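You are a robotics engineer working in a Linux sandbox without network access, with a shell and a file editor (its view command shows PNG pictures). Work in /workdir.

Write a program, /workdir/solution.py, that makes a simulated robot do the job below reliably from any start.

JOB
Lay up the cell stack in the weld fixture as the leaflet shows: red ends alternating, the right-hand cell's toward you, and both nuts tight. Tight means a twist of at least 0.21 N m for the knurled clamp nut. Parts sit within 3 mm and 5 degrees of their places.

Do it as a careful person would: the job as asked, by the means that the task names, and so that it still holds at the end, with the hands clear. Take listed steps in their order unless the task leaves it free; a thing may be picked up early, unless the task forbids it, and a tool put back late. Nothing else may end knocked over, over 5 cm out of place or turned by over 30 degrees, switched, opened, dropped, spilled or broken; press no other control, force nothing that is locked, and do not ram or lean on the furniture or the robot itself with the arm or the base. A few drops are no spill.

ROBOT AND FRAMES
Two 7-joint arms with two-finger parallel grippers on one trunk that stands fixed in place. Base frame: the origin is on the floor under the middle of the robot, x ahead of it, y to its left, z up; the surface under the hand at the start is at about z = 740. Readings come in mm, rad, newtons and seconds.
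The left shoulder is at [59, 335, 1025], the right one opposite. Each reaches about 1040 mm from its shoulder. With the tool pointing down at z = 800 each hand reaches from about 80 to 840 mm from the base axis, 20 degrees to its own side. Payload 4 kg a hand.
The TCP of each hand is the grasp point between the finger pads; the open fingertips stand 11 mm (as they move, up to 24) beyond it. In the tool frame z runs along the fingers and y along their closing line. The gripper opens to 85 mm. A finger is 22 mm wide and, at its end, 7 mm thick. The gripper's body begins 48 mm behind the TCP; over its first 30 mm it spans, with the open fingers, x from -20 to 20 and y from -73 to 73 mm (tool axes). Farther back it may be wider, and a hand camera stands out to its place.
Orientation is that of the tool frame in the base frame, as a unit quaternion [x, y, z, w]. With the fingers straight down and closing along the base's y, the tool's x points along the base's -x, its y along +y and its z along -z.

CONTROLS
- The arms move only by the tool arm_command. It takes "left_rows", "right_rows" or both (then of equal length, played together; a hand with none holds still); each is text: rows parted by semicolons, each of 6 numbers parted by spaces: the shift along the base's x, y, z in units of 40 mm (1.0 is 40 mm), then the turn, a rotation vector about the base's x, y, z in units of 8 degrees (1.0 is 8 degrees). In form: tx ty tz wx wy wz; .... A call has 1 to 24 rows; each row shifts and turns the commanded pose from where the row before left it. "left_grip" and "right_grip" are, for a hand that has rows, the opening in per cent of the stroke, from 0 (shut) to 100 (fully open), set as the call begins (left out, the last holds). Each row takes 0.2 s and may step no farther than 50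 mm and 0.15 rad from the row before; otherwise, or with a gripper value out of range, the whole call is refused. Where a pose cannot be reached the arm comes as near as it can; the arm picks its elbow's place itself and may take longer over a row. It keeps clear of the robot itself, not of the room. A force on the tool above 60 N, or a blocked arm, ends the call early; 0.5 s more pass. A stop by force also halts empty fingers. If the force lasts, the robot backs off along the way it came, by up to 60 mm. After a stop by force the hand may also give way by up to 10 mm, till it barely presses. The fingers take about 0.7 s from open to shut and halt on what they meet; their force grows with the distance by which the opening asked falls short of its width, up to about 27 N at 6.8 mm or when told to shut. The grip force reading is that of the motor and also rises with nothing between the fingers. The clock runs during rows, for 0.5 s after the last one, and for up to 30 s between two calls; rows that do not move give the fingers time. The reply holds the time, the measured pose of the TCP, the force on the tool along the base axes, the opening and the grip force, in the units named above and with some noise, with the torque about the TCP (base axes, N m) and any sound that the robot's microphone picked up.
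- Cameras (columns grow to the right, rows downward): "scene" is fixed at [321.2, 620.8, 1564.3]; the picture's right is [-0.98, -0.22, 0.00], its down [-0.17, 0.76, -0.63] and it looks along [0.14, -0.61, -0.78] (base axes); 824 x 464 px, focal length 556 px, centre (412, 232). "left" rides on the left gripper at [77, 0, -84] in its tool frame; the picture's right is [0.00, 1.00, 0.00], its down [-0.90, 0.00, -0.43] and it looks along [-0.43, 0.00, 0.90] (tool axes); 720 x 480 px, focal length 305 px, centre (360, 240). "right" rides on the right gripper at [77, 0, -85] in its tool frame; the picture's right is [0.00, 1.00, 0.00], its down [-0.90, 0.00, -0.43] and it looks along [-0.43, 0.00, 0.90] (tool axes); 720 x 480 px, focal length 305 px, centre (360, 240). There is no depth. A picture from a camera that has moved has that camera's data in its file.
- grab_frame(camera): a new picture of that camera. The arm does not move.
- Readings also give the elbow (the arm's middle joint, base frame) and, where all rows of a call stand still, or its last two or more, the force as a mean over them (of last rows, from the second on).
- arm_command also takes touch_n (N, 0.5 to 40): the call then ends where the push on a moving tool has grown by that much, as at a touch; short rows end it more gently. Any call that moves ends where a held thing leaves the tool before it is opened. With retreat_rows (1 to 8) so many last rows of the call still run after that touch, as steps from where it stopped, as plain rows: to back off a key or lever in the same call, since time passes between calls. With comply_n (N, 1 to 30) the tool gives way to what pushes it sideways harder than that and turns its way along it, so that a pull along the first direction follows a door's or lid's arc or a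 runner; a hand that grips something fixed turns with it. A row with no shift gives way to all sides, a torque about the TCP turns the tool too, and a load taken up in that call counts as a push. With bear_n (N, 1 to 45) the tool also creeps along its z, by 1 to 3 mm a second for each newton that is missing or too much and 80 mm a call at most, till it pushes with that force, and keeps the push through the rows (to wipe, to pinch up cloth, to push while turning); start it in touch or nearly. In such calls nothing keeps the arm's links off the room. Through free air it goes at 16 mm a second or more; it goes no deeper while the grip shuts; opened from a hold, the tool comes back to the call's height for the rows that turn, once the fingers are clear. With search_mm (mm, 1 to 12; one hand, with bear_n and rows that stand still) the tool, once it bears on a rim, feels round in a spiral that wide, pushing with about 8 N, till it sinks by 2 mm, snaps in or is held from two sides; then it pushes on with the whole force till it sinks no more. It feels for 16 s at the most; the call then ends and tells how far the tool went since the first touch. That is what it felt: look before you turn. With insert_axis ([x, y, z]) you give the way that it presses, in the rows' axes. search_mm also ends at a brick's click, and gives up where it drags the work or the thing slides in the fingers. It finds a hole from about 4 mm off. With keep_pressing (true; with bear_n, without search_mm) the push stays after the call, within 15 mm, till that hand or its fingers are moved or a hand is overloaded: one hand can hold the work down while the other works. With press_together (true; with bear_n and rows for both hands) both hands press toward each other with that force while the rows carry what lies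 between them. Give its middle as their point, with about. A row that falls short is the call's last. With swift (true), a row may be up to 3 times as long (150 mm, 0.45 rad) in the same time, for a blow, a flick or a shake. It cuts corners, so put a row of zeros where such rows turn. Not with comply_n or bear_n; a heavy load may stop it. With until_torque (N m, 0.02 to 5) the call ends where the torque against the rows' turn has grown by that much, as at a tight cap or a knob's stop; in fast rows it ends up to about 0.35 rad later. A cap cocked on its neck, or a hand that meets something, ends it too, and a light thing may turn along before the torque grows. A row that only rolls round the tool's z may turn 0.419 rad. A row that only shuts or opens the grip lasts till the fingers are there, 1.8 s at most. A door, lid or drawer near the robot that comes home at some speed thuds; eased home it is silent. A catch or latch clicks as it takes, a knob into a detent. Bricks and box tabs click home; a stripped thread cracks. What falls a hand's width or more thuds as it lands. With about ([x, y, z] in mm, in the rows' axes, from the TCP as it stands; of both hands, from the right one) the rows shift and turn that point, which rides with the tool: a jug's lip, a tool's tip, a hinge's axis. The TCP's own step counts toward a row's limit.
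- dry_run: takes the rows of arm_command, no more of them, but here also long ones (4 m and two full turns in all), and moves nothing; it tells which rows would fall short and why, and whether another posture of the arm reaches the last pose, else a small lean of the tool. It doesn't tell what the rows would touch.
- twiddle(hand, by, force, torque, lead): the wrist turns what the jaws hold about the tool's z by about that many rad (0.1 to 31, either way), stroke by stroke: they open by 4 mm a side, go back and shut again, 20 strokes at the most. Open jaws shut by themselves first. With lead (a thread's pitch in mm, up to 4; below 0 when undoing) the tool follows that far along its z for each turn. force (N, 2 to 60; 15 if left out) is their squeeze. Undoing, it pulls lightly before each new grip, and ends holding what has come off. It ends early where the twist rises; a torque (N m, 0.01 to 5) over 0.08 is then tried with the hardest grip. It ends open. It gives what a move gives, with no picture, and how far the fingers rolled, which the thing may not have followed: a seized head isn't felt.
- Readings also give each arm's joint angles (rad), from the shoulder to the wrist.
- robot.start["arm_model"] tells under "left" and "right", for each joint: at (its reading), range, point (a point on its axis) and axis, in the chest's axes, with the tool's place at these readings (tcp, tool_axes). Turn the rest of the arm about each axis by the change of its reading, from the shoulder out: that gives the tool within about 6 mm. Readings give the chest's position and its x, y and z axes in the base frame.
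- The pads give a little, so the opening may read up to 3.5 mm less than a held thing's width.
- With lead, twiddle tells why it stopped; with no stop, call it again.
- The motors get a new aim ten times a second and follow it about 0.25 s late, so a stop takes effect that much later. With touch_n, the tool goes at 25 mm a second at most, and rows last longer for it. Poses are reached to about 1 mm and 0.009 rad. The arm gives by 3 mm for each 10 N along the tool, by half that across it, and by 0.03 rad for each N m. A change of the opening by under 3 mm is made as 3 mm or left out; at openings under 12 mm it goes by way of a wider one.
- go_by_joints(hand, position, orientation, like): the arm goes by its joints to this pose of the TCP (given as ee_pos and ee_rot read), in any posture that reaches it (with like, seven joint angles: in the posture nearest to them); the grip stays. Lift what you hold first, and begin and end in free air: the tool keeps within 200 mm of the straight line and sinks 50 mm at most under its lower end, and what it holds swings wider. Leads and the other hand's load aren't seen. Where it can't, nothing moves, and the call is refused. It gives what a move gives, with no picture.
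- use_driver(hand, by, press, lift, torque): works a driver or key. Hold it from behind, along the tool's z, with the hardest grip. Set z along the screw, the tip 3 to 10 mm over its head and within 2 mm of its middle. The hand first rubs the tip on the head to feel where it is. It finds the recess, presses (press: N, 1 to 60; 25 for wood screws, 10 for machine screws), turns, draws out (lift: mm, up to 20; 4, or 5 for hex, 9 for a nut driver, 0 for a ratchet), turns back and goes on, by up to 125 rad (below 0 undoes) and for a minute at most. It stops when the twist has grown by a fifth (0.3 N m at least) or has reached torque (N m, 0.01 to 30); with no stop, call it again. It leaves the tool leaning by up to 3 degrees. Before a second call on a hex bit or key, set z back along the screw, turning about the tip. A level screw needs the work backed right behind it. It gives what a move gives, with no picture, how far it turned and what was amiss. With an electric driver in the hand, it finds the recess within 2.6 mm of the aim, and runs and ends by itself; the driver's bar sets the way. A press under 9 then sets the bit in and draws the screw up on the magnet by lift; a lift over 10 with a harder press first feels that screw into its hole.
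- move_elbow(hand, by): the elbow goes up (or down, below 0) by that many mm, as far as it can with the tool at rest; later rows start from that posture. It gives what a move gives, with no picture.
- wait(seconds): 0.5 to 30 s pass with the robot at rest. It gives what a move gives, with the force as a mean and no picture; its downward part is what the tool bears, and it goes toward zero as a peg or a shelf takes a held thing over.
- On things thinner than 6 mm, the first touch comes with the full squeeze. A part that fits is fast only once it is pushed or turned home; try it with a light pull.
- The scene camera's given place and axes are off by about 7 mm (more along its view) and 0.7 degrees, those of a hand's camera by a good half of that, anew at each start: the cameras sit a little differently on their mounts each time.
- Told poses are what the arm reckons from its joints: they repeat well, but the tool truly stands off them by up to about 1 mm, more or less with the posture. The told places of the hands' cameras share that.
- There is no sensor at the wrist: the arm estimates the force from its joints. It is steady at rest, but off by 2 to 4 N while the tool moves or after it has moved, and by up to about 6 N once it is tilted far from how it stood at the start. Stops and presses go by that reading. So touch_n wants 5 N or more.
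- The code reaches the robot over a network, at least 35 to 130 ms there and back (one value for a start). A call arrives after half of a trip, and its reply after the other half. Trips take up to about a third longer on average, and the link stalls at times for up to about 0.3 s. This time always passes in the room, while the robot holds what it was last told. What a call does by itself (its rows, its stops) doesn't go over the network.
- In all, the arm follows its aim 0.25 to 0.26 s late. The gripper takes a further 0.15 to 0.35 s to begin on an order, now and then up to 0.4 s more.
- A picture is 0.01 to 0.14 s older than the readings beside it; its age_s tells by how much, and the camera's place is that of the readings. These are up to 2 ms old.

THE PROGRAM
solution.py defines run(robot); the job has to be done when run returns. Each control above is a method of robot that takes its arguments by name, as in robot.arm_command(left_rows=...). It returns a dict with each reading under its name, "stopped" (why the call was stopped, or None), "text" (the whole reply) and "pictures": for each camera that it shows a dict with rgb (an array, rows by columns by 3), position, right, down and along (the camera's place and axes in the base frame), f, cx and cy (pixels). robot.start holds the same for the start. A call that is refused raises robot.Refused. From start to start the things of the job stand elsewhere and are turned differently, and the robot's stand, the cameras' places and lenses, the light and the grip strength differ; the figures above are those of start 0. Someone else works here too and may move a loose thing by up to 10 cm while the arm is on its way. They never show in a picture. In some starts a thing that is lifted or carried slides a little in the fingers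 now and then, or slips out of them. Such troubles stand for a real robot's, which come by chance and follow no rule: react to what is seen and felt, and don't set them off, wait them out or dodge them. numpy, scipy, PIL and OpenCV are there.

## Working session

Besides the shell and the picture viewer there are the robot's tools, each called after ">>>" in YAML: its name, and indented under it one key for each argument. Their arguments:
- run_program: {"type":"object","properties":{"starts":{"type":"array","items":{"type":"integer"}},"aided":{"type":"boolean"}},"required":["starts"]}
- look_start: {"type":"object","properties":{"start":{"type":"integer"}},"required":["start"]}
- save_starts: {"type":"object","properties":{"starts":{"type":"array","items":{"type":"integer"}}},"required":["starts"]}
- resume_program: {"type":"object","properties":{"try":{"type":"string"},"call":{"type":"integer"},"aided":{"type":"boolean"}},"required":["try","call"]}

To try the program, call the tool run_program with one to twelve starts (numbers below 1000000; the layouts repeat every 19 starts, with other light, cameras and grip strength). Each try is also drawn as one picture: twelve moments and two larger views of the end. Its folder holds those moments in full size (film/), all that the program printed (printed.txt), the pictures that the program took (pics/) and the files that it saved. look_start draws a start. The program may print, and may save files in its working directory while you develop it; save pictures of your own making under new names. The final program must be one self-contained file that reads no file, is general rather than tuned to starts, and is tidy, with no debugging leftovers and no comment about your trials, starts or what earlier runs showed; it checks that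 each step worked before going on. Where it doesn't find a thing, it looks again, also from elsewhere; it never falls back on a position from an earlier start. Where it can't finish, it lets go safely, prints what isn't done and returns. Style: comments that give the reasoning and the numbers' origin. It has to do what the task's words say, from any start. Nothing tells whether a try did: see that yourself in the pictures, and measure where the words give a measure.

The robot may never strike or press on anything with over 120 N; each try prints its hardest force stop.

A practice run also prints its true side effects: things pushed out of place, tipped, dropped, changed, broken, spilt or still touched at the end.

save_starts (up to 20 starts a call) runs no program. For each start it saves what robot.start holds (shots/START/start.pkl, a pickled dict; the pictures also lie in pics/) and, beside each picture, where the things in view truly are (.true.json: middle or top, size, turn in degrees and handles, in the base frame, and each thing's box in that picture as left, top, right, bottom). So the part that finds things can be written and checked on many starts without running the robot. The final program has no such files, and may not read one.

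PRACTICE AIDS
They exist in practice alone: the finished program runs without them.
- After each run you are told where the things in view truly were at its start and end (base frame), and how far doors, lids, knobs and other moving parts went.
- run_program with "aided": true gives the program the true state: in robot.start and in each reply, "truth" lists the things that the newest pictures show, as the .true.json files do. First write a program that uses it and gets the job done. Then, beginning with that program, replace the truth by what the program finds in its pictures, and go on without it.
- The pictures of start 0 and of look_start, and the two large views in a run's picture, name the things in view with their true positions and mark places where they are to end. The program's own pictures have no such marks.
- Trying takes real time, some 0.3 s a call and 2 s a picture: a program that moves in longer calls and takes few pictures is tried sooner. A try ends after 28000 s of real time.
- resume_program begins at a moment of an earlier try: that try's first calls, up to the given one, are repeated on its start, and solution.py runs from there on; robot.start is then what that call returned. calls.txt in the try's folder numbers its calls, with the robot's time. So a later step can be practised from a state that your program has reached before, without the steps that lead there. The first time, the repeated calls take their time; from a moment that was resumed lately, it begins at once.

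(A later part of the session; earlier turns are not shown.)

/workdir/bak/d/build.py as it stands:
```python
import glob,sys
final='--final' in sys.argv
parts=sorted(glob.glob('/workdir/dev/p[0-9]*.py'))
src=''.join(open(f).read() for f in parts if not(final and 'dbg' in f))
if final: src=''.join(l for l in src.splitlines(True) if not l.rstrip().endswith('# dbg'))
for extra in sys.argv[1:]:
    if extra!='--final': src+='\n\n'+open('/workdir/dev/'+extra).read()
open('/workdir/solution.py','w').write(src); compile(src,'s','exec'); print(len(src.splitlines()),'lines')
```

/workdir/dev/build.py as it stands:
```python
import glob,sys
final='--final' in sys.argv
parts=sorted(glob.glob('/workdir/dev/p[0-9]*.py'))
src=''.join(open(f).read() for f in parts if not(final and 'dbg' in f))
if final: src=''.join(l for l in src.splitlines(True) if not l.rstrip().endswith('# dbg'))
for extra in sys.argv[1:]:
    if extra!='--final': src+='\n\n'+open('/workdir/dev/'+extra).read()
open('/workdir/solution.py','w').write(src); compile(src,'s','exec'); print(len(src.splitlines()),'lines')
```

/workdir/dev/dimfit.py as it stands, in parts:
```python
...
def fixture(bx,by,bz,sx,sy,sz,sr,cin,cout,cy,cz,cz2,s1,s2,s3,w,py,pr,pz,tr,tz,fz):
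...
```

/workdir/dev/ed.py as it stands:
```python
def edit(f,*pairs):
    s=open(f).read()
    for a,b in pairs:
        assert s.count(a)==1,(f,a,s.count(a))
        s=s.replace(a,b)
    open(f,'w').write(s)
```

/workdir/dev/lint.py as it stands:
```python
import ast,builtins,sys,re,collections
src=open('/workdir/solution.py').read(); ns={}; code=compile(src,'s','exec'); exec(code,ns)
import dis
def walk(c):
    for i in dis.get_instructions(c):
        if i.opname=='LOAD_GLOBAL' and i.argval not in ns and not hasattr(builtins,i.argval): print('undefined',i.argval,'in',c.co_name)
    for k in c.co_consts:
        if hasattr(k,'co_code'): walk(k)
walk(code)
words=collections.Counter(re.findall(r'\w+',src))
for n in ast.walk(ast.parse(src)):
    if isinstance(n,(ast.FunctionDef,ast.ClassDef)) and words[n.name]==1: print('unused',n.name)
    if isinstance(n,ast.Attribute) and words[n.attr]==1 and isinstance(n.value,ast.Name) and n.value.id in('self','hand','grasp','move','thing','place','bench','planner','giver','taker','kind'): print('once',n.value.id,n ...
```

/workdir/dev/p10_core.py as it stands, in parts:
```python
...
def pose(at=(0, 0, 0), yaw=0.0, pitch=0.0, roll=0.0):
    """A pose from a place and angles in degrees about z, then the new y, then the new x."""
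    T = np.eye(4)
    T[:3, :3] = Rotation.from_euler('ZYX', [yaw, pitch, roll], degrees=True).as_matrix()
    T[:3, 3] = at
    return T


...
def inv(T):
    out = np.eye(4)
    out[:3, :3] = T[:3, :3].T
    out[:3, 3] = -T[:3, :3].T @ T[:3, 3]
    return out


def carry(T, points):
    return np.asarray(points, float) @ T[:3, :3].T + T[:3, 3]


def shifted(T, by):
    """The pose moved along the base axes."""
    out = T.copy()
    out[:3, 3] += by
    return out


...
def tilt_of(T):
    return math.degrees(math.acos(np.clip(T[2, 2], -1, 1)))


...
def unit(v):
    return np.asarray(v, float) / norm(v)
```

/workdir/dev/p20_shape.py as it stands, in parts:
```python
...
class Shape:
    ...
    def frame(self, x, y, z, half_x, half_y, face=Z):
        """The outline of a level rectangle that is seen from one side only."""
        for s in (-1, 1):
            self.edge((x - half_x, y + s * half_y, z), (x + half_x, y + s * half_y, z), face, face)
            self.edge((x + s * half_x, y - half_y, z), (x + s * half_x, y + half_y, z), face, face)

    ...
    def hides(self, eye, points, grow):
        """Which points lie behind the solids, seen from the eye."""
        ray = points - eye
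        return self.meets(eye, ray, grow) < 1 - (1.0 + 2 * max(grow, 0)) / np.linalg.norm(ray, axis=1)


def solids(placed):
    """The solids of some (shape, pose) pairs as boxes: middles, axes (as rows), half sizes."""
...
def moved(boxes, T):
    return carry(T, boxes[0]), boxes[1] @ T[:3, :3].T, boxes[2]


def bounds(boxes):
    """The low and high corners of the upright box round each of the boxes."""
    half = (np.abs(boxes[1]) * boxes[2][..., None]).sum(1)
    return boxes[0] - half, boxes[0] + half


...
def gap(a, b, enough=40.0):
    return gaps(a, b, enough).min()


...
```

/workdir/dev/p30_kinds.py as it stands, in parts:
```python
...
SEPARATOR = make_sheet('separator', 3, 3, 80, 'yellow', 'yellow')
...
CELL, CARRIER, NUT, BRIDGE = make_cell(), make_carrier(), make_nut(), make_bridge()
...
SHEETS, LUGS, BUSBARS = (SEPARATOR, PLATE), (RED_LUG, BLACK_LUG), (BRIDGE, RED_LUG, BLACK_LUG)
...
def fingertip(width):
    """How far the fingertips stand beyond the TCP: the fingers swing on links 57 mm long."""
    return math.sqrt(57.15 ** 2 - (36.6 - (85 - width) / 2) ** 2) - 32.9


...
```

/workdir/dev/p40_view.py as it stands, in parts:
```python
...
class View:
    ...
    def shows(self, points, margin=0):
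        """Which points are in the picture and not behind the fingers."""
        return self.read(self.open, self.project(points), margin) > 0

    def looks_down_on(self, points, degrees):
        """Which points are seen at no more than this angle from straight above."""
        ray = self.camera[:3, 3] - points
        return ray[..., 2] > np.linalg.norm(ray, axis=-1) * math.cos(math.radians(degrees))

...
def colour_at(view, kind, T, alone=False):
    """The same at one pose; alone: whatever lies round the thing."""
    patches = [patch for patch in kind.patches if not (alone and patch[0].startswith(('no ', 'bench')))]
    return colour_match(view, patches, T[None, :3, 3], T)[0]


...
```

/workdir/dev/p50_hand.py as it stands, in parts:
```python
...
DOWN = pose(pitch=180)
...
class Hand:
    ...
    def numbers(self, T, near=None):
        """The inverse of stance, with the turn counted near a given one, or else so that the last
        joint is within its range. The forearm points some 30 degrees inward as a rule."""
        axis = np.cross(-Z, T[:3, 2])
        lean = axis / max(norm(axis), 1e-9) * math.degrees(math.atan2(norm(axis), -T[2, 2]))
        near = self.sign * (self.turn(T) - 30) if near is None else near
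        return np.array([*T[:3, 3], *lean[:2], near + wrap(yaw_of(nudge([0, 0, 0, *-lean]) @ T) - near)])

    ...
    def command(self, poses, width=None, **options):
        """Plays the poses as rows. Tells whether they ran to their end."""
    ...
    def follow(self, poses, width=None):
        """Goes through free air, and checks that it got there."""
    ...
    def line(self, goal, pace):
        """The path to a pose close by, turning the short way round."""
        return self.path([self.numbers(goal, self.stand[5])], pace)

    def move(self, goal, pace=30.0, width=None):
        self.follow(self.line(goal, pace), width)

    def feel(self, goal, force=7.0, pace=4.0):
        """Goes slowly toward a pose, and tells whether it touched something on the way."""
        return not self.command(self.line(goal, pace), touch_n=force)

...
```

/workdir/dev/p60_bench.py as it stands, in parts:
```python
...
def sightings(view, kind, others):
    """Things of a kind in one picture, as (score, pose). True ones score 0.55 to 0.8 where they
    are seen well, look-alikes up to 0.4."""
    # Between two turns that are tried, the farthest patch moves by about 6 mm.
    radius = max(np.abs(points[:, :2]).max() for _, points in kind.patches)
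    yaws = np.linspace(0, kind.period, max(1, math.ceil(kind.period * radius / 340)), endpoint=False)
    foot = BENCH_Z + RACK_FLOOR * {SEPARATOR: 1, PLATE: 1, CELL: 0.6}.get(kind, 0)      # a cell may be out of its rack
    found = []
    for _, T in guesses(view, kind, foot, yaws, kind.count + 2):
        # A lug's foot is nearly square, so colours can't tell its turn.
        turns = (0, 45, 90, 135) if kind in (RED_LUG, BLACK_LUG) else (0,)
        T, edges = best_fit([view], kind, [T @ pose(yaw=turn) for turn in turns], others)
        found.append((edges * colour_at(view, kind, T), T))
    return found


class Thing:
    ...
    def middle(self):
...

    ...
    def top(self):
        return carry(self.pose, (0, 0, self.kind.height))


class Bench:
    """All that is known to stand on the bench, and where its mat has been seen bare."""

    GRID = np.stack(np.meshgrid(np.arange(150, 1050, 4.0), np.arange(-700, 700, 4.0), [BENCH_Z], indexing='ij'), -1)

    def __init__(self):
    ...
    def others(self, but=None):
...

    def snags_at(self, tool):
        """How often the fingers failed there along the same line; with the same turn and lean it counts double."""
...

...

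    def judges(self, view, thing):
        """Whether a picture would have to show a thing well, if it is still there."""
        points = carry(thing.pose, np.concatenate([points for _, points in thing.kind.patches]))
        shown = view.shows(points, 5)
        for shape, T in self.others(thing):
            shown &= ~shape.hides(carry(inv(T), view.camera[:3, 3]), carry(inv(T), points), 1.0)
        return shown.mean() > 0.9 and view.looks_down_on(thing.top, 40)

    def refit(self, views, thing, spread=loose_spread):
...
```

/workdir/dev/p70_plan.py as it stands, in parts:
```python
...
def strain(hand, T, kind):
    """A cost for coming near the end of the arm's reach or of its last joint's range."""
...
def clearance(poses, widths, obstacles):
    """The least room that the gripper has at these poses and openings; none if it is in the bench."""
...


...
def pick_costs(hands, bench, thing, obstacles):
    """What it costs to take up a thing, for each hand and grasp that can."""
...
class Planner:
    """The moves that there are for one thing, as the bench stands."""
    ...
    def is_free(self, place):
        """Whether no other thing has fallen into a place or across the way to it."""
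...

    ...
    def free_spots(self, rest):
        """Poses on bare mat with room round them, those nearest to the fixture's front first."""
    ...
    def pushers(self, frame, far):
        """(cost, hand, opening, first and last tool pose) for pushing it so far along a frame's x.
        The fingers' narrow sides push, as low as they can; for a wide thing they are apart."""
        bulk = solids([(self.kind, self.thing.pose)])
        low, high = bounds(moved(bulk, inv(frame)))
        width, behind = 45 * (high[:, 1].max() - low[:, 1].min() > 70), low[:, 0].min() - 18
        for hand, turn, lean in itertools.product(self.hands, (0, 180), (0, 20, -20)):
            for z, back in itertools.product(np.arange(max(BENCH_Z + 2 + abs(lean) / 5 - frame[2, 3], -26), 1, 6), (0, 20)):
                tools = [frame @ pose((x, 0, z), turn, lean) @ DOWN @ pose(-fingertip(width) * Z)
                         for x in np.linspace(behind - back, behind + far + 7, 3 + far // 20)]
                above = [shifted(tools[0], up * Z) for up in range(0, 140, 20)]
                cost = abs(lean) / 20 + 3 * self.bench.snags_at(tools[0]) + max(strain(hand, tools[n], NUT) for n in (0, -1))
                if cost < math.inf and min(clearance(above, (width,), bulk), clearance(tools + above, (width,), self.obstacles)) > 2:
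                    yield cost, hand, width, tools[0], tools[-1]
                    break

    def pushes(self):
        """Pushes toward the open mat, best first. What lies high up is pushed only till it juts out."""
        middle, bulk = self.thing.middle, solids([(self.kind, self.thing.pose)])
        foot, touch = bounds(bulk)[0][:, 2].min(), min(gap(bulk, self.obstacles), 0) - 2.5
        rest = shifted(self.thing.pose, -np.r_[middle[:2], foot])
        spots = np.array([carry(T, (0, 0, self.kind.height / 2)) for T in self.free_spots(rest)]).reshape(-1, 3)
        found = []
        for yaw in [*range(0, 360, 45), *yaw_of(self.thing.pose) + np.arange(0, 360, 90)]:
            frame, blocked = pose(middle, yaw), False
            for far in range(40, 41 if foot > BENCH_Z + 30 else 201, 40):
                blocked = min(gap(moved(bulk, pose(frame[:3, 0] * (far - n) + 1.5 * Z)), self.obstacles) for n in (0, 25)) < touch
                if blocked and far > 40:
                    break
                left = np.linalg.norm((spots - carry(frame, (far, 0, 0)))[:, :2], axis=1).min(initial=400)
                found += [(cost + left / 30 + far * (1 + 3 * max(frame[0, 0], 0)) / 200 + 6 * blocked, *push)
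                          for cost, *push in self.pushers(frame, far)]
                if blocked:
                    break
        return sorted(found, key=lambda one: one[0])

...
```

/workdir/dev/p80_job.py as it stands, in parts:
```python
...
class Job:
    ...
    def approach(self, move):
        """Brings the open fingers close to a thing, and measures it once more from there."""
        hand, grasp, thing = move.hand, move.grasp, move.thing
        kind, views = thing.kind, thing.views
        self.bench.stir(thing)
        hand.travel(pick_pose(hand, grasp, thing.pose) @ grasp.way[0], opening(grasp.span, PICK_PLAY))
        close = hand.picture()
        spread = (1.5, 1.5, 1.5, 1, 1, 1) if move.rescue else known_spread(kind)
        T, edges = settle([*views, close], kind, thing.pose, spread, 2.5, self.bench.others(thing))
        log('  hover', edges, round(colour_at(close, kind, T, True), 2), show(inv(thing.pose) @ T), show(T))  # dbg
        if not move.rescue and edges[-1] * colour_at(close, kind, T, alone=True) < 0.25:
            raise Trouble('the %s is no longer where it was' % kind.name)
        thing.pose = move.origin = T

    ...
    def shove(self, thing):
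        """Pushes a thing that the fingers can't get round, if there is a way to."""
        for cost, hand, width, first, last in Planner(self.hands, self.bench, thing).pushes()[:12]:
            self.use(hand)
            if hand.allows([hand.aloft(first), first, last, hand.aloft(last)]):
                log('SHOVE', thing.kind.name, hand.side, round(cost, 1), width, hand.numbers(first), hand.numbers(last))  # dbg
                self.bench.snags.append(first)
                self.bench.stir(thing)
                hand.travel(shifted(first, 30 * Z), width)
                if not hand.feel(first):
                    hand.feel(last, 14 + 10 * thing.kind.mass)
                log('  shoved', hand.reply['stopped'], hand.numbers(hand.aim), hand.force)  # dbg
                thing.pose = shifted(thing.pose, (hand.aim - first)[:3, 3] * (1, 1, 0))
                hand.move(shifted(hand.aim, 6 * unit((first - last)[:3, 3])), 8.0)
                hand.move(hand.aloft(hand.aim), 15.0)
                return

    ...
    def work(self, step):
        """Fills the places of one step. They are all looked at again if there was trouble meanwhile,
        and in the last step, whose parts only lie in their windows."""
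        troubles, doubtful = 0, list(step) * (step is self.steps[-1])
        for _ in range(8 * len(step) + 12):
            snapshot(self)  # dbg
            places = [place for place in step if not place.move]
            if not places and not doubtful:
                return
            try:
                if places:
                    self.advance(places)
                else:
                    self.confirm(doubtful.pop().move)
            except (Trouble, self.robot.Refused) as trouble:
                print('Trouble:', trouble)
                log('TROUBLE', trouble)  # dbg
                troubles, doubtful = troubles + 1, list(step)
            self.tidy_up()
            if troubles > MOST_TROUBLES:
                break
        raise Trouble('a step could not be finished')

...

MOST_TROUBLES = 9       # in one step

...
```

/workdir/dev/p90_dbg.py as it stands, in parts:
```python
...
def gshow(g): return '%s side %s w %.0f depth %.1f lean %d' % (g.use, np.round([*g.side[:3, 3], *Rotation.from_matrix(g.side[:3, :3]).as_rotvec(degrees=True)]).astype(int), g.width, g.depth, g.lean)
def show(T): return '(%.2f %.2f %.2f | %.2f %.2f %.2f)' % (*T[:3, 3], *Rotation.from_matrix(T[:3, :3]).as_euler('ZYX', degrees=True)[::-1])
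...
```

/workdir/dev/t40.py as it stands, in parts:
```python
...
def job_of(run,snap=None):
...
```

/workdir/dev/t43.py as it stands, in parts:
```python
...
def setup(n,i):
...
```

View /workdir/v/m.png

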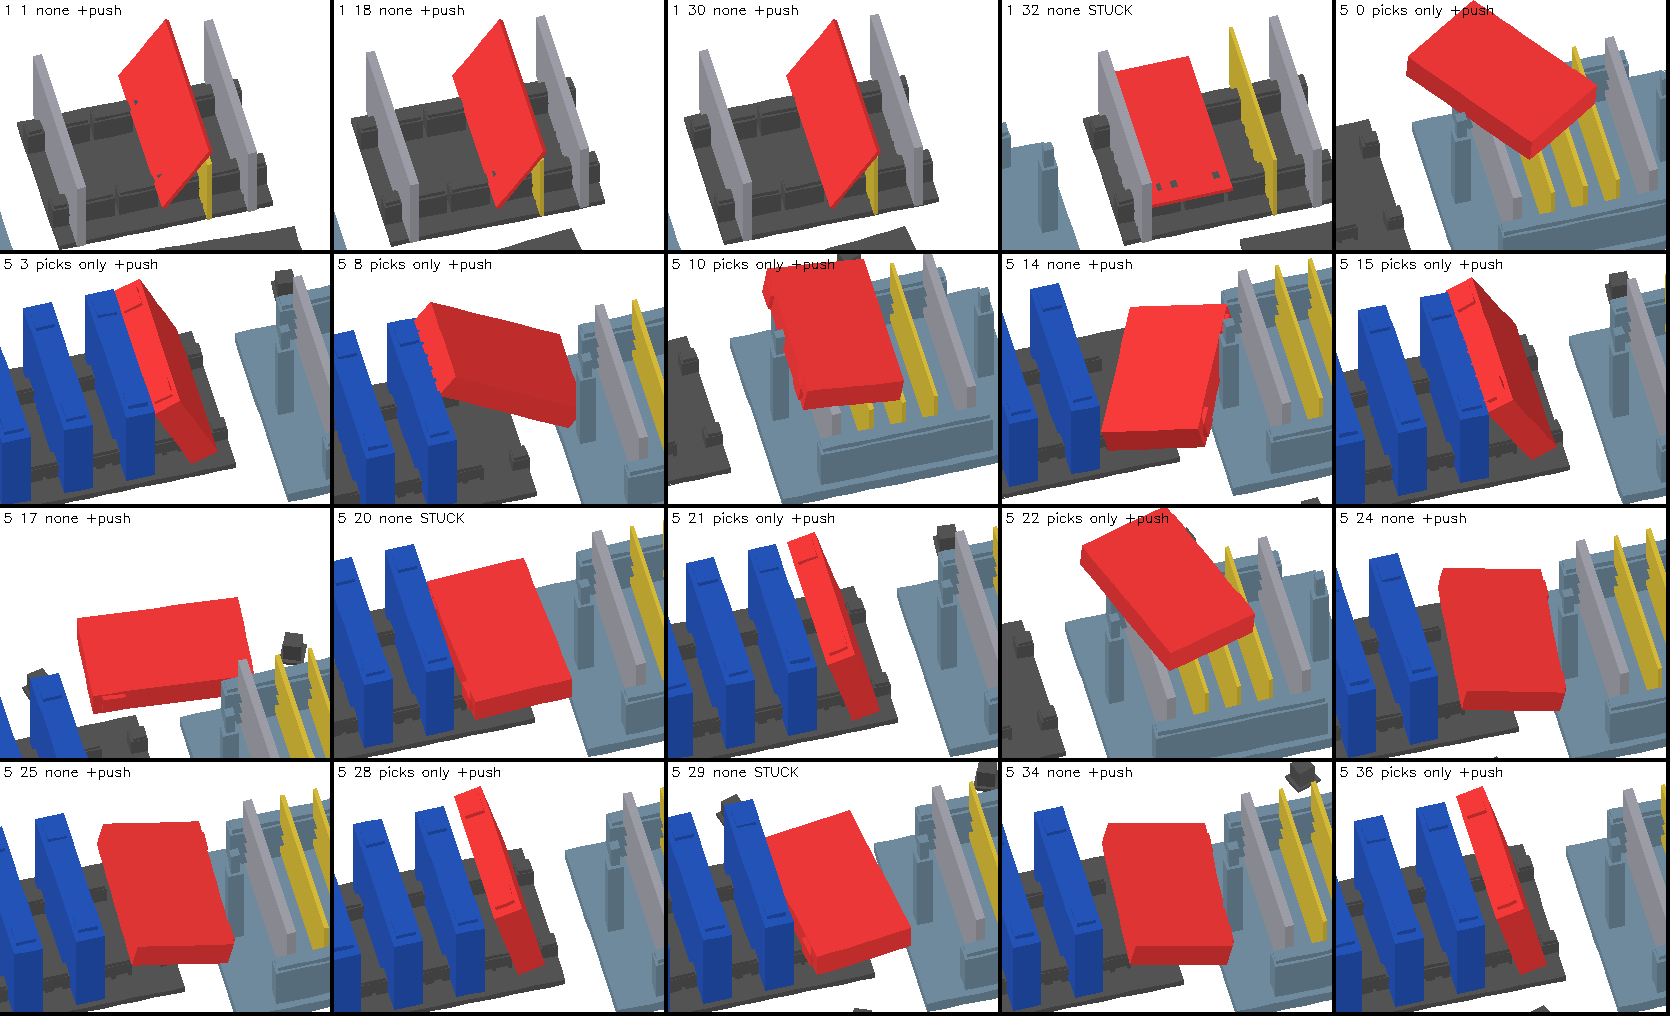

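```bash
cd /workdir/dev; cat > t55.py <<'E'
from t43 import *
for i in (21,28,36,3,15,0,22,10,8):
    job,thing=setup(5,i); p=Planner(job.hands,job.bench,thing)
    print(i,show(inv(job.fixture.pose)@thing.pose),'tilt %.0f'%tilt_of(thing.pose),job.fixture.pose[:2,3],len(p.picks),len(p.lifts),[p.is_free(q) for q in job.places if q.kind is CELL],len(list(itertools.islice(p.free_spots(np.eye(4)),200))))
    for (h,g),c in sorted(p.picks.items(),key=lambda k:k[1])[:3]: print('    ',h.side,round(c,1),gshow(g))
E
python3 t55.py
```

```text
21 (35.52 181.19 10.73 | -14.89 0.02 -0.00) tilt 15 [447.01  33.96] 18 0 [True, True, True, True] 200
     right 2.1 raise side [ 55   7  94   0   0 -90] w 20 depth 2.2 lean -75
     right 2.5 raise side [-55   7  94   0   0 -90] w 20 depth 2.2 lean -60
     right 2.5 raise side [ 55   7  94   0   0 -90] w 20 depth 2.2 lean -60
28 (44.47 181.23 9.96 | -13.99 0.09 -0.02) tilt 14 [547.74 -65.04] 18 0 [True, True, True, True] 200
     right 2.5 raise side [ 55   7  94   0   0 -90] w 20 depth 2.2 lean -75
     right 2.5 raise side [-55   7  94   0   0 -90] w 20 depth 2.2 lean -60
     left 2.9 raise side [-55   7  94   0   0 -90] w 20 depth 2.2 lean -60
36 (40.46 181.24 9.91 | -13.91 0.00 0.00) tilt 14 [ 596.48 -114.94] 15 0 [True, True, True, True] 116
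     right 2.5 raise side [-55   7  94   0   0 -90] w 20 depth 2.2 lean -60
     right 3.2 raise side [-55   7  94   0   0 -90] w 20 depth 2.2 lean -45
     left 3.3 raise side [-55   7  94   0   0  90] w 20 depth 2.2 lean 45
3 (35.68 180.49 14.33 | -23.00 -0.00 0.00) tilt 23 [447.01  33.96] 24 0 [True, True, True, True] 200
     right 2.6 raise side [ 55   7  94   0   0 -90] w 20 depth 2.2 lean -88
     right 2.8 raise side [-55   7  94   0   0 -90] w 20 depth 2.2 lean -75
     right 2.9 raise side [ 55   7  94   0   0 -90] w 20 depth 2.2 lean -75
15 (38.23 175.53 19.42 | -26.70 -0.00 0.02) tilt 27 [447.01  33.96] 26 0 [True, True, True, True] 200
     right 2.1 raise side [ 55   7  94   0   0 -90] w 20 depth 2.2 lean -88
     right 2.4 raise side [-55   7  94   0   0 -90] w 20 depth 2.2 lean -75
     right 2.4 raise side [ 55   7  94   0   0 -90] w 20 depth 2.2 lean -75
0 (20.75 83.28 111.84 | 92.69 -1.84 34.82) tilt 93 [ 596.48 -114.94] 4 0 [True, True, True, True] 116
     right 5.2 raise side [ 55  -7  94   0   0 -90] w 20 depth 2.2 lean 88
     right 5.5 raise side [55 -7 94  0  0 90] w 20 depth 2.2 lean -88
     right 10.9 raise side [ 55  -7  94   0   0 -90] w 20 depth 2.2 lean 75
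22 (20.48 80.45 111.69 | 93.10 -1.04 18.59) tilt 93 [547.74 -65.04] 8 0 [True, True, True, True] 200
     right 0.7 raise side [ 55  -7  94   0   0 -90] w 20 depth 2.2 lean 88
     right 1.0 raise side [55 -7 94  0  0 90] w 20 depth 2.2 lean -88
     right 1.9 raise side [ 55  -7  94   0   0 -90] w 20 depth 2.2 lean 75
10 (1.15 0.16 102.43 | -80.65 0.02 -0.06) tilt 81 [547.74 -65.04] 30 0 [True, True, True, True] 200
     right 0.3 raise side [ 55   7  94   0   0 -90] w 20 depth 2.2 lean -88
     right 0.3 raise side [-55   7  94   0   0 -90] w 20 depth 2.2 lean -88
     left 0.3 raise side [55  7 94  0  0 90] w 20 depth 2.2 lean 88
8 (14.96 161.87 65.31 | -90.02 35.15 -90.05) tilt 90 [547.91 -63.75] 5 0 [True, True, True, True] 200
     left 5.0 raise side [-55   7  94   0   0  90] w 20 depth 2.2 lean 88
     left 5.3 raise side [-55   7  94   0   0 -90] w 20 depth 2.2 lean -88
     right 8.1 raise side [-55   7  94   0   0 -90] w 20 depth 2.2 lean -88
```

```bash
cd /workdir/dev; cat > /tmp/e.py <<'E'
from ed import edit
edit('p70_plan.py',
('''        """(cost, hand, opening, first and last tool pose) for pushing it so far along a frame's x.
        The fingers' narrow sides push, as low as they can; for a wide thing they are apart."""
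''','''        """(cost, hand, opening, first and last tool pose, downward force) for pushing it so far along
        a frame's x. The fingers' narrow sides push, as low as they can; for a wide thing they are apart."""
'''),
('''                    yield cost, hand, width, tools[0], tools[-1]
                    break
''','''                    yield cost, hand, width, tools[0], tools[-1], 0
                    break

    def draggers(self, frame, far):
        """The same for sliding a thing that lies face up along under the shut fingertips. If it
        leans on something it will sink, and they with it."""
        bulk = solids([(self.kind, self.thing.pose)])
        flat = bounds(bulk)[0][:, 2].min() + 2 * self.kind.boxes[0][1][1] + 2 - frame[2, 3]
        for hand, turn, lean in itertools.product(self.hands, range(0, 360, 90), (0, 20, -20)):
            tools = [frame @ pose((x, 0, z), turn, lean) @ DOWN @ pose(-fingertip(0) * Z)
                     for x, z in ((0, 30), (0, 90), (0, 15), (far / 2, flat + 15), (far, flat + 4), (far, 30))]
            cost = 3 + abs(lean) / 10 + 3 * self.bench.snags_at(tools[0]) + max(strain(hand, tools[n], NUT) for n in (0, -1))
            if cost < math.inf and min(clearance(tools[:1], (0,), bulk), clearance(tools, (0,), self.obstacles)) > 2:
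                yield cost, hand, 0, tools[0], tools[-1], 12 + 10 * self.kind.mass
'''),
('''        """Pushes toward the open mat, best first. What lies high up is pushed only till it juts out."""
''','''        """Pushes toward the open mat, or at least toward some room, best first. What lies high up
        is pushed only till it juts out."""
'''),
('''        found = []
        for yaw in [*range(0, 360, 45)''','''        found, face_up = [], self.kind in (*SHEETS, CELL) and abs(self.thing.pose[2, 1]) > 0.7
        for yaw in [*range(0, 360, 45)'''),
('''                found += [(cost + left / 30 + far * (1 + 3 * max(frame[0, 0], 0)) / 200 + 6 * blocked, *push)
                          for cost, *push in self.pushers(frame, far)]
''','''                room = gap(moved(bulk, pose(frame[:3, 0] * far + 15 * Z)), self.obstacles, 15)
                found += [(cost + left / 30 - room / 5 + far * (1 + 3 * max(frame[0, 0], 0)) / 200 + 6 * blocked, *push)
                          for cost, *push in itertools.chain(self.pushers(frame, far), self.draggers(frame, far) if face_up else ())]
'''))
edit('p80_job.py',
('''        for cost, hand, width, first, last in Planner''','''        for cost, hand, width, first, last, press in Planner'''),
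('''round(cost, 1), width, hand.numbers(first)''','''round(cost, 1), width, press, hand.numbers(first)'''),
('''                if not hand.feel(first):
                    hand.feel(last, 14 + 10 * thing.kind.mass)
''','''                if press:
                    hand.feel(shifted(first, -32 * Z))
                    hand.command(hand.line(shifted(hand.aim, (last - first)[:3, 3]), 3.0), bear_n=press)
                    hand.aim = hand.tool
                elif not hand.feel(first):
                    hand.feel(last, 14 + 10 * thing.kind.mass)
'''),
('''                hand.move(shifted(hand.aim, 6 * unit((first - last)[:3, 3])), 8.0)
''','''                hand.move(shifted(hand.aim, 10 * Z if press else 6 * unit((first - last)[:3, 3])), 8.0)
'''),
('''        if not move.rescue and edges[-1] * colour_at(close, kind, T, alone=True) < 0.25:
''','''        in_sight = not move.rescue and self.bench.uncovered(close, thing).mean() > 0.7
        if in_sight and edges[-1] * colour_at(close, kind, T, alone=True) < 0.25:
'''))
edit('p60_bench.py',
('''    def judges(self, view, thing):
        """Whether a picture would have to show a thing well, if it is still there."""
        points = carry(thing.pose, np.concatenate([points for _, points in thing.kind.patches]))
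        shown = view.shows(points, 5)
        for shape, T in self.others(thing):
            shown &= ~shape.hides(carry(inv(T), view.camera[:3, 3]), carry(inv(T), points), 1.0)
        return shown.mean() > 0.9 and view.looks_down_on(thing.top, 40)
''','''    def uncovered(self, view, thing):
        """Which of a thing's marks are not behind other things."""
        return ~np.any([shape.hides(carry(inv(T), view.camera[:3, 3]), carry(inv(T), thing.marks), 1.0)
                        for shape, T in self.others(thing)], 0)

    def judges(self, view, thing):
        """Whether a picture would have to show a thing well, if it is still there."""
        return view.looks_down_on(thing.top, 40) and (view.shows(thing.marks, 5) & self.uncovered(view, thing)).mean() > 0.9
'''),
('''        return carry(self.pose, (0, 0, self.kind.height))

''','''        return carry(self.pose, (0, 0, self.kind.height))

    @property
    def marks(self):
        """The points at which its colours are judged."""
        return carry(self.pose, np.concatenate([points for _, points in self.kind.patches]))

'''))
E
PYTHONPATH=. python3 /tmp/e.py; python3 build.py; python3 lint.py; cat > t56.py <<'E'
from t43 import *
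job=job_of('024_start21',110); th=Thing(SEPARATOR,pose((644.13,-41.56,753.66),-98.37,-0.04,-58.71)); 
job.bench.things=[t for t in job.bench.things if not t.fallen]+[th]
cases=[(job,th)]+[setup(*a) for a in ((1,32),(5,20),(5,29),(5,14),(5,21),(5,24))]
for job,th in cases:
    t=time.time(); P=Planner(job.hands,job.bench,th).pushes(); print(th.kind.name,len(P),round(time.time()-t,1))
    for c,h,w,a,b,f in P[:3]: print('   ',round(c,1),h.side,w,f,h.numbers(a).round()-np.r_[th.middle.round(),0,0,0],(b-a)[:3,3].round())
E
python3 t56.py; grep -n "def make_gripper" -A22 p30_kinds.py; grep -n "def fingertip" -A8 p30_kinds.py
```

```text
2454 lines
unused run
unused restore
unused __getattr__
separator 35 6.7
    11.7 right 0 12.0 [  0.   0.  54.  -0.  -0. -45.] [-28. -28.   0.]
    11.8 right 0 12.0 [   0.    0.   54.   -0.    0. -135.] [-28. -28.   0.]
    12.0 right 0 12.0 [   0.    0.   54.    0.    0. -225.] [-28. -28.   0.]
separator 59 6.8
    14.1 right 0 12.0 [  0.   0.  54.  -0.  -0. -26.] [ 36. -17.   0.]
    14.3 right 0 12.0 [   0.    0.   54.   -0.    0. -116.] [ 36. -17.   0.]
    14.4 right 0 12.0 [   0.    0.   54.    0.    0. -206.] [ 36. -17.   0.]
cell 325 13.1
    9.1 left 0 19.2 [ 0.  0. 54. -0. -0. -2.] [-160.    5.    0.]
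    9.3 left 0 19.2 [ 0.  0. 54. -0. -0. -2.] [-200.    7.    0.]
    9.3 left 0 19.2 [ 0.  0. 54.  0. -0. 88.] [-160.    5.    0.]
cell 421 18.0
    11.2 left 0 19.2 [ 0.  0. 54. -0. -0.  0.] [-160.    0.    0.]
    11.2 right 0 19.2 [ 0.  0. 54. -0. -0.  0.] [-160.    0.    0.]
    11.3 left 0 19.2 [ 0.  0. 54.  0. -0. 90.] [-160.    0.    0.]
cell 178 12.1
    8.7 left 0 19.2 [ 0.  0. 54.  0. -0. 65.] [-182.   84.    0.]
    8.8 right 0 19.2 [   0.    0.   54.   -0.    0. -115.] [-182.   84.    0.]
    9.0 left 0 19.2 [  0.   0.  54.  -0.   0. 245.] [-182.   84.    0.]
cell 68 14.5
    5.0 left 0 0 [ 92.   0.  16.   0.   0. 180.] [-207.    0.    0.]
    5.0 left 0 0 [ 92.   0.  16.   0.   0. 180.] [-207.    0.    0.]
    5.2 left 0 0 [92.  0. 16. -0. -0. -0.] [-207.    0.    0.]
cell 92 8.3
    13.8 left 45 0 [109.   0.  12.  -0. -20.  -0.] [-67.   0.   0.]
    13.8 left 45 0 [109.   0.  12.   0. -20.   0.] [-67.  -0.   0.]
    14.1 right 45 0 [109.   0.  12.  -0. -20.   0.] [-67.   0.   0.]
239:def make_gripper(width):
240-    """The fingers with the gripper's body, the camera and the wrist."""
241-    shape = make_fingers(width)
242-    shape.solid((-55, -45, -130), (45, 45, -80))
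243-    shape.solid((60, -25, -125), (102, 25, -80))
244-    shape.solid((-55, -55, -310), (88, 55, -125))
245-    return shape
246-
247-
248-def make_open_pads():
249-    """The edges of the open fingers that show their place to the hand's own camera."""
250-    shape = Shape(1.0)
251-    for a in (-1, 1):
252-        shape.edge((-11, a * 42.55, -24), (-11, a * 42.55, 8), -a * Y, -a * Y)
253-        shape.edge((-8, a * 42.55, 11), (8, a * 42.55, 11), -a * Y, -a * Y)
254-        shape.edge((11, a * 43.9, -26.5), (11, a * 48.8, -26.5), X, X)
255-        for y in (43.9, 48.8):
256-            shape.edge((11, a * y, -26.5), (11, a * y, 7), X, X)
257-    return shape
219:def fingertip(width):
220-    """How far the fingertips stand beyond the TCP: the fingers swing on links 57 mm long."""
221-    return math.sqrt(57.15 ** 2 - (36.6 - (85 - width) / 2) ** 2) - 32.9
222-
223-
224-def make_fingers(width):
225-    """The fingers and their links at an opening, in the tool frame."""
226-    shape, tip, half = Shape(2.0), fingertip(width), width / 2
227-    shape.solid((-20, -40, -90), (20, 40, -52))
```

```bash
cd /workdir/dev; cat mkresume.py; cat > x_one.py <<'E'
# dev only: stop after the first place is filled
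_conf = Job.confirm
def _conf2(job, move):
    _conf(job, move); raise SystemError('enough')
Job.confirm = _conf2
E
python3 mkresume.py 024_start21 105 x_one.py
```

```text
# python3 mkresume.py run call [extra] -> builds solution.py that continues from that snapshot
import sys,pickle,base64,zlib,os,subprocess
name,call=sys.argv[1],int(sys.argv[2]); snapf=f'/workdir/runs/{name}/snaps.pkl'
if os.path.exists(snapf):
    S=pickle.load(open(snapf,'rb'))
    if call not in S: print('have',list(S)); sys.exit(1)
    s=S[call]
else:
    from replay import *
    job,_,ns=replay(name,call); s=state_of(job); pickle.dump({call:s},open(snapf,'wb'))
blob=base64.b64encode(zlib.compress(pickle.dumps(s))).decode()
open('resume_extra.py','w').write(f'''
import base64, zlib
_init = Job.__init__
def _resumed(job, robot):
    _init(job, robot); restore(job, pickle.loads(zlib.decompress(base64.b64decode("{blob}"))))
Job.__init__ = _resumed
''')
subprocess.run(['python3','build.py','resume_extra.py',*sys.argv[3:]])
2469 lines
```

>>> resume_program:
  try: "024_start21"
  call: 105
  aided: true

```text
start 21: the program ran to its end; ended at 817 s after 151 calls; force stops 0; side effects: none; picture: runs/027_start21/film.png
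truly, at the start (base frame, mm): prismatic cell middle [600.0, 392.0, 787.0], turned -77.0 degrees; prismatic cell middle [682.0, 234.0, 793.0], turned -90.0 degrees; prismatic cell middle [682.0, 176.0, 793.0], turned -90.0 degrees; prismatic cell middle [667.0, 74.0, 787.0], turned -90.0 degrees; pressure plate middle [692.0, -245.0, 788.0], turned -90.0 degrees; pressure plate middle [692.0, -405.0, 788.0], turned -90.0 degrees; insulating separator middle [692.0, -283.0, 786.0], turned -90.0 degrees; insulating separator middle [692.0, -326.0, 786.0], turned -90.0 degrees; insulating separator middle [692.0, -363.0, 786.0], turned -90.0 degrees; busbar carrier middle [495.0, -438.0, 753.0], turned -102.0 degrees; bridge busbar middle [524.0, 96.0, 750.0], turned -120.0 degrees; bridge busbar middle [466.0, 41.0, 750.0], turned 85.0 degrees; bridge busbar middle [786.0, -96.0, 750.0], turned 145.0 degrees; black pole lug middle [497.0, 201.0, 751.0], turned -24.0 degrees; red pole lug middle [455.0, 125.0, 751.0], turned -40.0 degrees; knurled clamp nut middle [515.0, -36.0, 748.0], turned -140.0 degrees
truly, at the end (base frame, mm): prismatic cell middle [600.0, 392.0, 787.0], turned -77.0 degrees; prismatic cell middle [682.0, 234.0, 793.0], turned -90.0 degrees; prismatic cell middle [682.0, 176.0, 793.0], turned -90.0 degrees; prismatic cell middle [667.0, 74.0, 787.0], turned -90.0 degrees; pressure plate middle [692.0, -245.0, 788.0], turned -90.0 degrees; pressure plate middle [692.0, -405.0, 788.0], turned -90.0 degrees; insulating separator middle [646.0, -64.0, 794.0], turned 90.0 degrees; insulating separator middle [692.0, -326.0, 786.0], turned -90.0 degrees; insulating separator middle [692.0, -363.0, 786.0], turned -90.0 degrees; busbar carrier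 middle [495.0, -438.0, 753.0], turned -102.0 degrees; bridge busbar middle [524.0, 96.0, 750.0], turned -120.0 degrees; bridge busbar middle [466.0, 41.0, 750.0], turned 85.0 degrees; bridge busbar middle [447.0, -64.0, 750.0], turned 90.0 degrees; black pole lug middle [497.0, 201.0, 751.0], turned -24.0 degrees; red pole lug middle [455.0, 125.0, 751.0], turned -40.0 degrees; knurled clamp nut middle [515.0, -36.0, 748.0], turned -140.0 degrees
Trouble: the separator could not be taken as it lay
Trouble: the separator could not be taken as it lay
Trouble: the separator could not be taken as it lay
Trouble: the separator could not be taken as it lay
Trouble: the separator could not be taken as it lay
Trouble: the right arm fell short of its aim
CRASH
```

```bash
cd /workdir/runs; grep -v "  new" 027_start21/log.txt | cut -c1-220 | head -90
```

```text
[9 301s]   sighting separator [678.01 -46.51 740.  ] 0.56 (644.28 -41.36 753.63 | -58.68 0.00 -98.46) TRUTH (array([-0.08,  0.39,  0.57]), 121, 172.0)
[11 330s] SHOVE separator right 17.7 0 12.0 [678.08 -46.39 828.37  -0.    -0.   -45.  ] [649.8  -74.67 828.37  -0.    -0.   -45.  ]
[15 343s]   shoved None [650.57 -71.   792.13   0.65  -0.52 -45.03] [-0.3  4.3  9.9]
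[17 347s] TROUBLE the separator could not be taken as it lay
[19 363s]   SHORT right [ 647.08 -110.86  951.67   10.96   -0.96 -275.  ] (4.95 0.00 6.82 | 0.94 0.15 0.29) [  20.11   44.18   10.6    60.62  -18.28   72.19 -103.02]
[19 363s]   UNTWIST right [  20.11   44.18   10.6    60.62  -18.28   72.19 -103.02] [ 646.77 -114.4   944.03   10.72   -1.88 -275.38] 
[21 377s]   untwisted [-23.2   14.78  -2.52  83.02   0.52  82.28 110.41] [ 450.07 -481.2  1079.73    0.16   -0.    -90.32]
[30 396s]   sighting separator [650.57 -71.   740.  ] 0.52 (644.02 -42.49 754.20 | 58.63 0.08 81.83) TRUTH (array([ 0.17,  1.32, -0.03]), 121, 172.0)
[31 396s] SHOVE separator right 11.9 0 12.0 [ 677.83  -47.32  828.97   -0.      0.   -135.  ] [ 649.54  -75.6   828.97   -0.      0.   -135.  ]
[35 434s]   shoved None [ 650.07  -72.32  790.45    0.55   -0.14 -134.97] [-0.6  3.6  8.6]
[37 438s] TROUBLE the separator could not be taken as it lay
[38 450s]   SHORT right [ 646.58 -112.18  951.67   10.96   -0.96 -275.  ] (4.66 2.13 6.45 | 0.02 -0.53 0.37) [ 28.71  46.29  31.28  60.62 -34.32  77.58 -94.08]
[38 450s]   UNTWIST right [ 28.71  46.29  31.28  60.62 -34.32  77.58 -94.08] [ 644.17 -115.32  944.45   11.49   -1.03 -275.38] 
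[40 464s]   untwisted [-20.4   14.61   1.32  83.19  -0.4   82.22 111.61] [ 450.07 -481.12 1079.75    0.08   -0.08  -90.08]
[49 483s]   sighting separator [650.07 -72.32 740.  ] 0.54 (644.06 -43.12 754.00 | -58.48 -0.15 -97.96) TRUTH (array([0.17, 0.78, 0.09]), 121, 172.0)
[50 483s] SHOVE separator right 15.1 0 12.0 [ 677.83  -47.78  828.86    0.      0.   -225.  ] [ 649.55  -76.07  828.86    0.      0.   -225.  ]
[55 525s]   shoved None [ 648.96  -72.49  790.9     0.53   -0.22 -224.92] [-1.6  4.8  8.2]
[57 528s] TROUBLE the separator could not be taken as it lay
[65 550s]   sighting separator [648.96 -72.49 740.  ] 0.54 (644.11 -43.72 753.99 | 58.54 0.06 82.15) TRUTH (array([0.08, 1.36, 0.14]), 121, 172.0)
[66 550s] SHOVE separator right 18.0 0 12.0 [ 677.92  -48.36  828.81    0.     -0.   -315.  ] [ 649.63  -76.64  828.81    0.     -0.   -315.  ]
[72 596s]   shoved None [ 648.64  -74.02  789.39    0.49   -0.29 -314.61] [-2.1  4.3  8.8]
[74 600s] TROUBLE the separator could not be taken as it lay
[82 620s]   sighting separator [648.64 -74.02 740.  ] 0.54 (644.25 -44.38 754.15 | 58.70 0.26 82.20) TRUTH (array([-0.13,  0.93,  1.07]), 121, 172.0)
[83 620s] SHOVE separator right 18.7 45 0 [614.63 -48.93 776.72   0.    -0.     0.  ] [661.63 -48.93 776.72   0.    -0.     0.  ]
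[87 654s]   shoved None [661.63 -48.93 776.72   0.    -0.     0.  ] [-1.5  0.6  2.6]
[89 658s] TROUBLE the separator could not be taken as it lay
[98 684s]   sighting separator [725.13 -48.93 740.  ] 0.46 (672.83 -46.41 753.96 | -46.04 -0.14 -89.70) TRUTH (array([0.38, 1.19, 0.27]), 133, -180.0)
[99 684s] SHOVE separator right 10.3 0 12.0 [701.62 -46.19 835.67  -0.    -0.    -0.  ] [ 701.62 -126.19  835.67   -0.     -0.     -0.  ]
[104 718s]   shoved None [ 699.18 -121.28  815.48    0.23   -0.11    0.46] [-7.9  5.8 13.1]
[105 719s]   SHORT right [ 699.18 -121.28  825.48    0.23   -0.11    0.46] (-2.04 -5.65 8.38 | 0.46 -0.00 0.34) [ 17.3   62.4   -1.09  44.98   1.32  72.71 161.98]
[105 719s] TROUBLE the right arm fell short of its aim
[115 748s]   sighting separator [ 699.18 -121.28  740.  ] 0.51 (673.76 -122.78 753.45 | 45.18 -0.02 90.11) TRUTH (array([-0.13,  0.74,  0.36]), 134, -180.0)
[116 748s] middle separator RESCUE  right cost 9.3 place side [-60   0  80   0   0 180] w 3 depth 14.0 lean -15 (673.76 -122.78 753.45 | 45.18 -0.02 90.11) -> (647.40 -65.71 754.00 | 0.00 0.00 0.06)
[119 769s]   hover [0.56 0.69 0.55 0.75 0.59] 0.74 (0.12 -0.12 -0.07 | -0.05 -0.05 0.08) (673.79 -122.66 753.32 | 45.12 -0.12 90.12)
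[121 772s]   way False (-0.94 0.45 0.25 | -0.07 -0.16 0.17) [-0.5  1.   0.7]
[122 773s]   gripped 15.2 23.0 [-0.8  1.7  5.6] (1.11 1.00 -4.65 | 0.18 -0.07 0.13)
[124 777s]   TRUTH lifted off [-1.47 -3.3   6.1 ] tilt 180 mine 4.3
[132 798s]   side 0.63
[132 798s]   witness (-0.68 0.37 3.86 | 0.07 -0.28 -0.01) TRUTH (array([-0.12,  2.14,  2.08]), 179, 90.0)
[132 798s]   TRUTH witness off [ 0.12 -2.11  2.1 ] tilt 179 mine 0.7
[135 800s]   held ['0.62', '0.54', '0.51', '0.48'] (-0.00 0.04 -1.89 | -0.00 0.02 -0.04)
[135 800s]   in hand (-0.00 0.03 0.00 | 0.00 0.00 -0.03) w 2.9
[135 800s]   TRUTH gauge off [ 0.24 -1.43  2.14] tilt 180 mine 0.2
[137 802s]   anchor 0.7 (-0.19 -0.49 -0.32 | -0.00 0.05 -0.00) miss (0.18 -0.03 59.83 | 0.37 -0.05 -0.26)
[139 803s]   anchor 0.71 (-0.04 -0.15 -0.22 | 0.01 0.06 0.03) miss (-0.17 0.62 56.45 | -0.13 -0.11 0.29)
[141 804s]   anchor 0.7 (0.04 -0.01 0.05 | 0.01 0.06 0.03) miss (-0.69 0.23 52.95 | -0.10 -0.01 -0.25)
[143 805s]   anchor 0.69 (-0.14 -0.21 -0.03 | 0.01 0.05 0.01) miss (0.72 -0.27 50.52 | -0.11 0.05 0.31)
[144 809s]   fed False short 0 (-1.45 0.21 -2.03 | 0.35 0.18 -0.17) [-0.3  0.8  2.7]
[151 816s]   seated [0.7  0.73] 0.72 (-0.75 -0.07 -1.19 | -0.02 -0.11 -0.09) [0.72 0.57 0.42 0.39 0.39 0.26 0.18 0.13]
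[151 816s] Traceback (most recent call last):
  File "solution.py", line 2365, in run
    Job(robot).do()  # dbg
    ~~~~~~~~~~~~~^^
  File "solution.py", line 2349, in do
    self.work(step)
    ~~~~~~~~~^^^^^^
  File "solution.py", line 2333, in work
    self.advance(places)
    ~~~~~~~~~~~~^^^^^^^^
  File "solution.py", line 2300, in advance
    self.confirm(move)
    ~~~~~~~~~~~~^^^^^^
  File "solution.py", line 2468, in _conf2
    _conf(job, move); raise SystemError('enough')
                      ^^^^^^^^^^^^^^^^^^^^^^^^^^^
SystemError: enough

[151 816s] real time 430 cpu 208
```

```bash
cd /workdir/dev; cat > /tmp/e.py <<'E'
from ed import edit
edit('p70_plan.py',
('''        """The same for sliding a thing that lies face up along under the shut fingertips. If it
        leans on something it will sink, and they with it."""
        bulk = solids([(self.kind, self.thing.pose)])
''','''        """The same for sliding a thing along under the shut fingertips. It has to lie face up, and
        not slope down that way, or they would slide off. If it sinks on the way, they follow."""
        bulk, face = solids([(self.kind, self.thing.pose)]), self.thing.pose[:3, 1] * np.sign(self.thing.pose[2, 1])
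        if self.kind not in (*SHEETS, CELL) or face[2] < 0.65 or face @ frame[:3, 0] > 0.15:
            return
'''),
('''        """Pushes toward the open mat, or at least toward some room, best first. What lies high up
        is pushed only till it juts out."""
''','''        """Pushes toward the open mat and to where the fingers have room, best first. What lies
        high up is pushed only till it juts out."""
'''),
('''        found, face_up = [], self.kind in (*SHEETS, CELL) and abs(self.thing.pose[2, 1]) > 0.7
''','''        found = []
'''),
('''                room = gap(moved(bulk, pose(frame[:3, 0] * far + 15 * Z)), self.obstacles, 15)
                found += [(cost + left / 30 - room / 5 + far * (1 + 3 * max(frame[0, 0], 0)) / 200 + 6 * blocked, *push)
                          for cost, *push in itertools.chain(self.pushers(frame, far), self.draggers(frame, far) if face_up else ())]
''','''                ways, after = [*self.pushers(frame, far), *self.draggers(frame, far)], 20
                if ways and not blocked:
                    there = Thing(self.kind, shifted(self.thing.pose, frame[:3, 0] * far))
                    after = min([after, *pick_costs(self.hands, self.bench, there, self.obstacles).values()])
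                found += [(cost + left / 30 + after / 3 + far * (1 + 3 * max(frame[0, 0], 0)) / 200 + 3 * blocked, *push)
                          for cost, *push in ways]
'''))
edit('p80_job.py',
('''                    hand.aim = hand.tool
                elif not hand.feel(first):
''','''                elif not hand.feel(first):
'''),
('''                thing.pose = shifted(thing.pose, (hand.aim - first)[:3, 3] * (1, 1, 0))
                hand.move(shifted(hand.aim, 10 * Z if press else 6 * unit((first - last)[:3, 3])), 8.0)
''','''                thing.pose = shifted(thing.pose, (hand.tool - first)[:3, 3] * (1, 1, 0))
                # Where the tool was aimed shows only once it is free again.
                hand.command(hand.line(shifted(hand.aim, 20 * Z if press else 6 * unit((first - last)[:3, 3])), 8.0))
                hand.aim = hand.tool
'''))
E
PYTHONPATH=. python3 /tmp/e.py; python3 build.py; python3 lint.py; python3 t56.py
```

```text
2460 lines
unused run
unused restore
unused __getattr__
separator 17 6.8
    21.2 right 0 12.0 [ 0.  0. 54. -0. -0. -8.] [ -6. -40.   0.]
    21.3 right 0 12.0 [ 0.  0. 54. -0. -0. -0.] [  0. -40.   0.]
    21.3 right 0 12.0 [  0.   0.  54.  -0.   0. -98.] [ -6. -40.   0.]
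separator 59 14.4
    19.0 right 0 12.0 [  0.   0.  54.  -0.   0. -90.] [40.  0.  0.]
    19.0 right 0 12.0 [  0.   0.  54.  -0.  -0. -26.] [ 36. -17.   0.]
    19.1 right 0 12.0 [   0.    0.   54.    0.    0. -180.] [40.  0.  0.]
cell 325 16.8
    12.2 left 0 19.2 [ 0.  0. 54. -0. -0. -2.] [-160.    5.    0.]
    12.3 left 0 19.2 [ 0.  0. 54. -0. -0. -2.] [-120.    4.    0.]
    12.4 left 0 19.2 [ 0.  0. 54. -0. -0. -2.] [-200.    7.    0.]
cell 421 24.6
    14.3 left 0 19.2 [ 0.  0. 54. -0. -0.  0.] [-160.    0.    0.]
    14.3 right 0 19.2 [ 0.  0. 54. -0. -0.  0.] [-160.    0.    0.]
    14.3 left 0 19.2 [ 0.  0. 54. -0. -0.  0.] [-120.    0.    0.]
cell 144 14.5
    11.8 left 0 19.2 [ 0.  0. 54.  0. -0. 65.] [-182.   84.    0.]
    11.9 right 0 19.2 [   0.    0.   54.   -0.    0. -115.] [-182.   84.    0.]
    12.1 left 0 19.2 [  0.   0.  54.  -0.   0. 245.] [-182.   84.    0.]
cell 68 27.6
    6.5 left 0 0 [ 92.   0.  16.   0.   0. 180.] [-207.    0.    0.]
    6.5 left 0 0 [ 92.   0.  16.   0.   0. 180.] [-207.    0.    0.]
    6.7 left 0 0 [92.  0. 16. -0. -0. -0.] [-207.    0.    0.]
cell 80 9.1
    20.0 left 45 0 [109.   0.  12.  -0. -20.  -0.] [-67.   0.   0.]
    20.0 left 45 0 [109.   0.  12.   0. -20.   0.] [-67.  -0.   0.]
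    20.3 right 45 0 [109.   0.  12.  -0. -20.   0.] [-67.   0.   0.]
```

```bash
cd /workdir/dev; sed -i 's/^MOST_TROUBLES = 9 /MOST_TROUBLES = 15/; s/range(8 \* len(step) + 12)/range(8 * len(step) + MOST_TROUBLES)/' p80_job.py; sed -i "s/^DROP = .*/DROP = dict(kinds={'separator': 2, 'pressure plate': 1}, steps=1, seed=2, left=None, rng=None)/; /^MOST_TROUBLES/d" x_drop.py; python3 build.py x_drop.py; python3 lint.py
```

```text
2486 lines
unused run
unused restore
unused __getattr__
```

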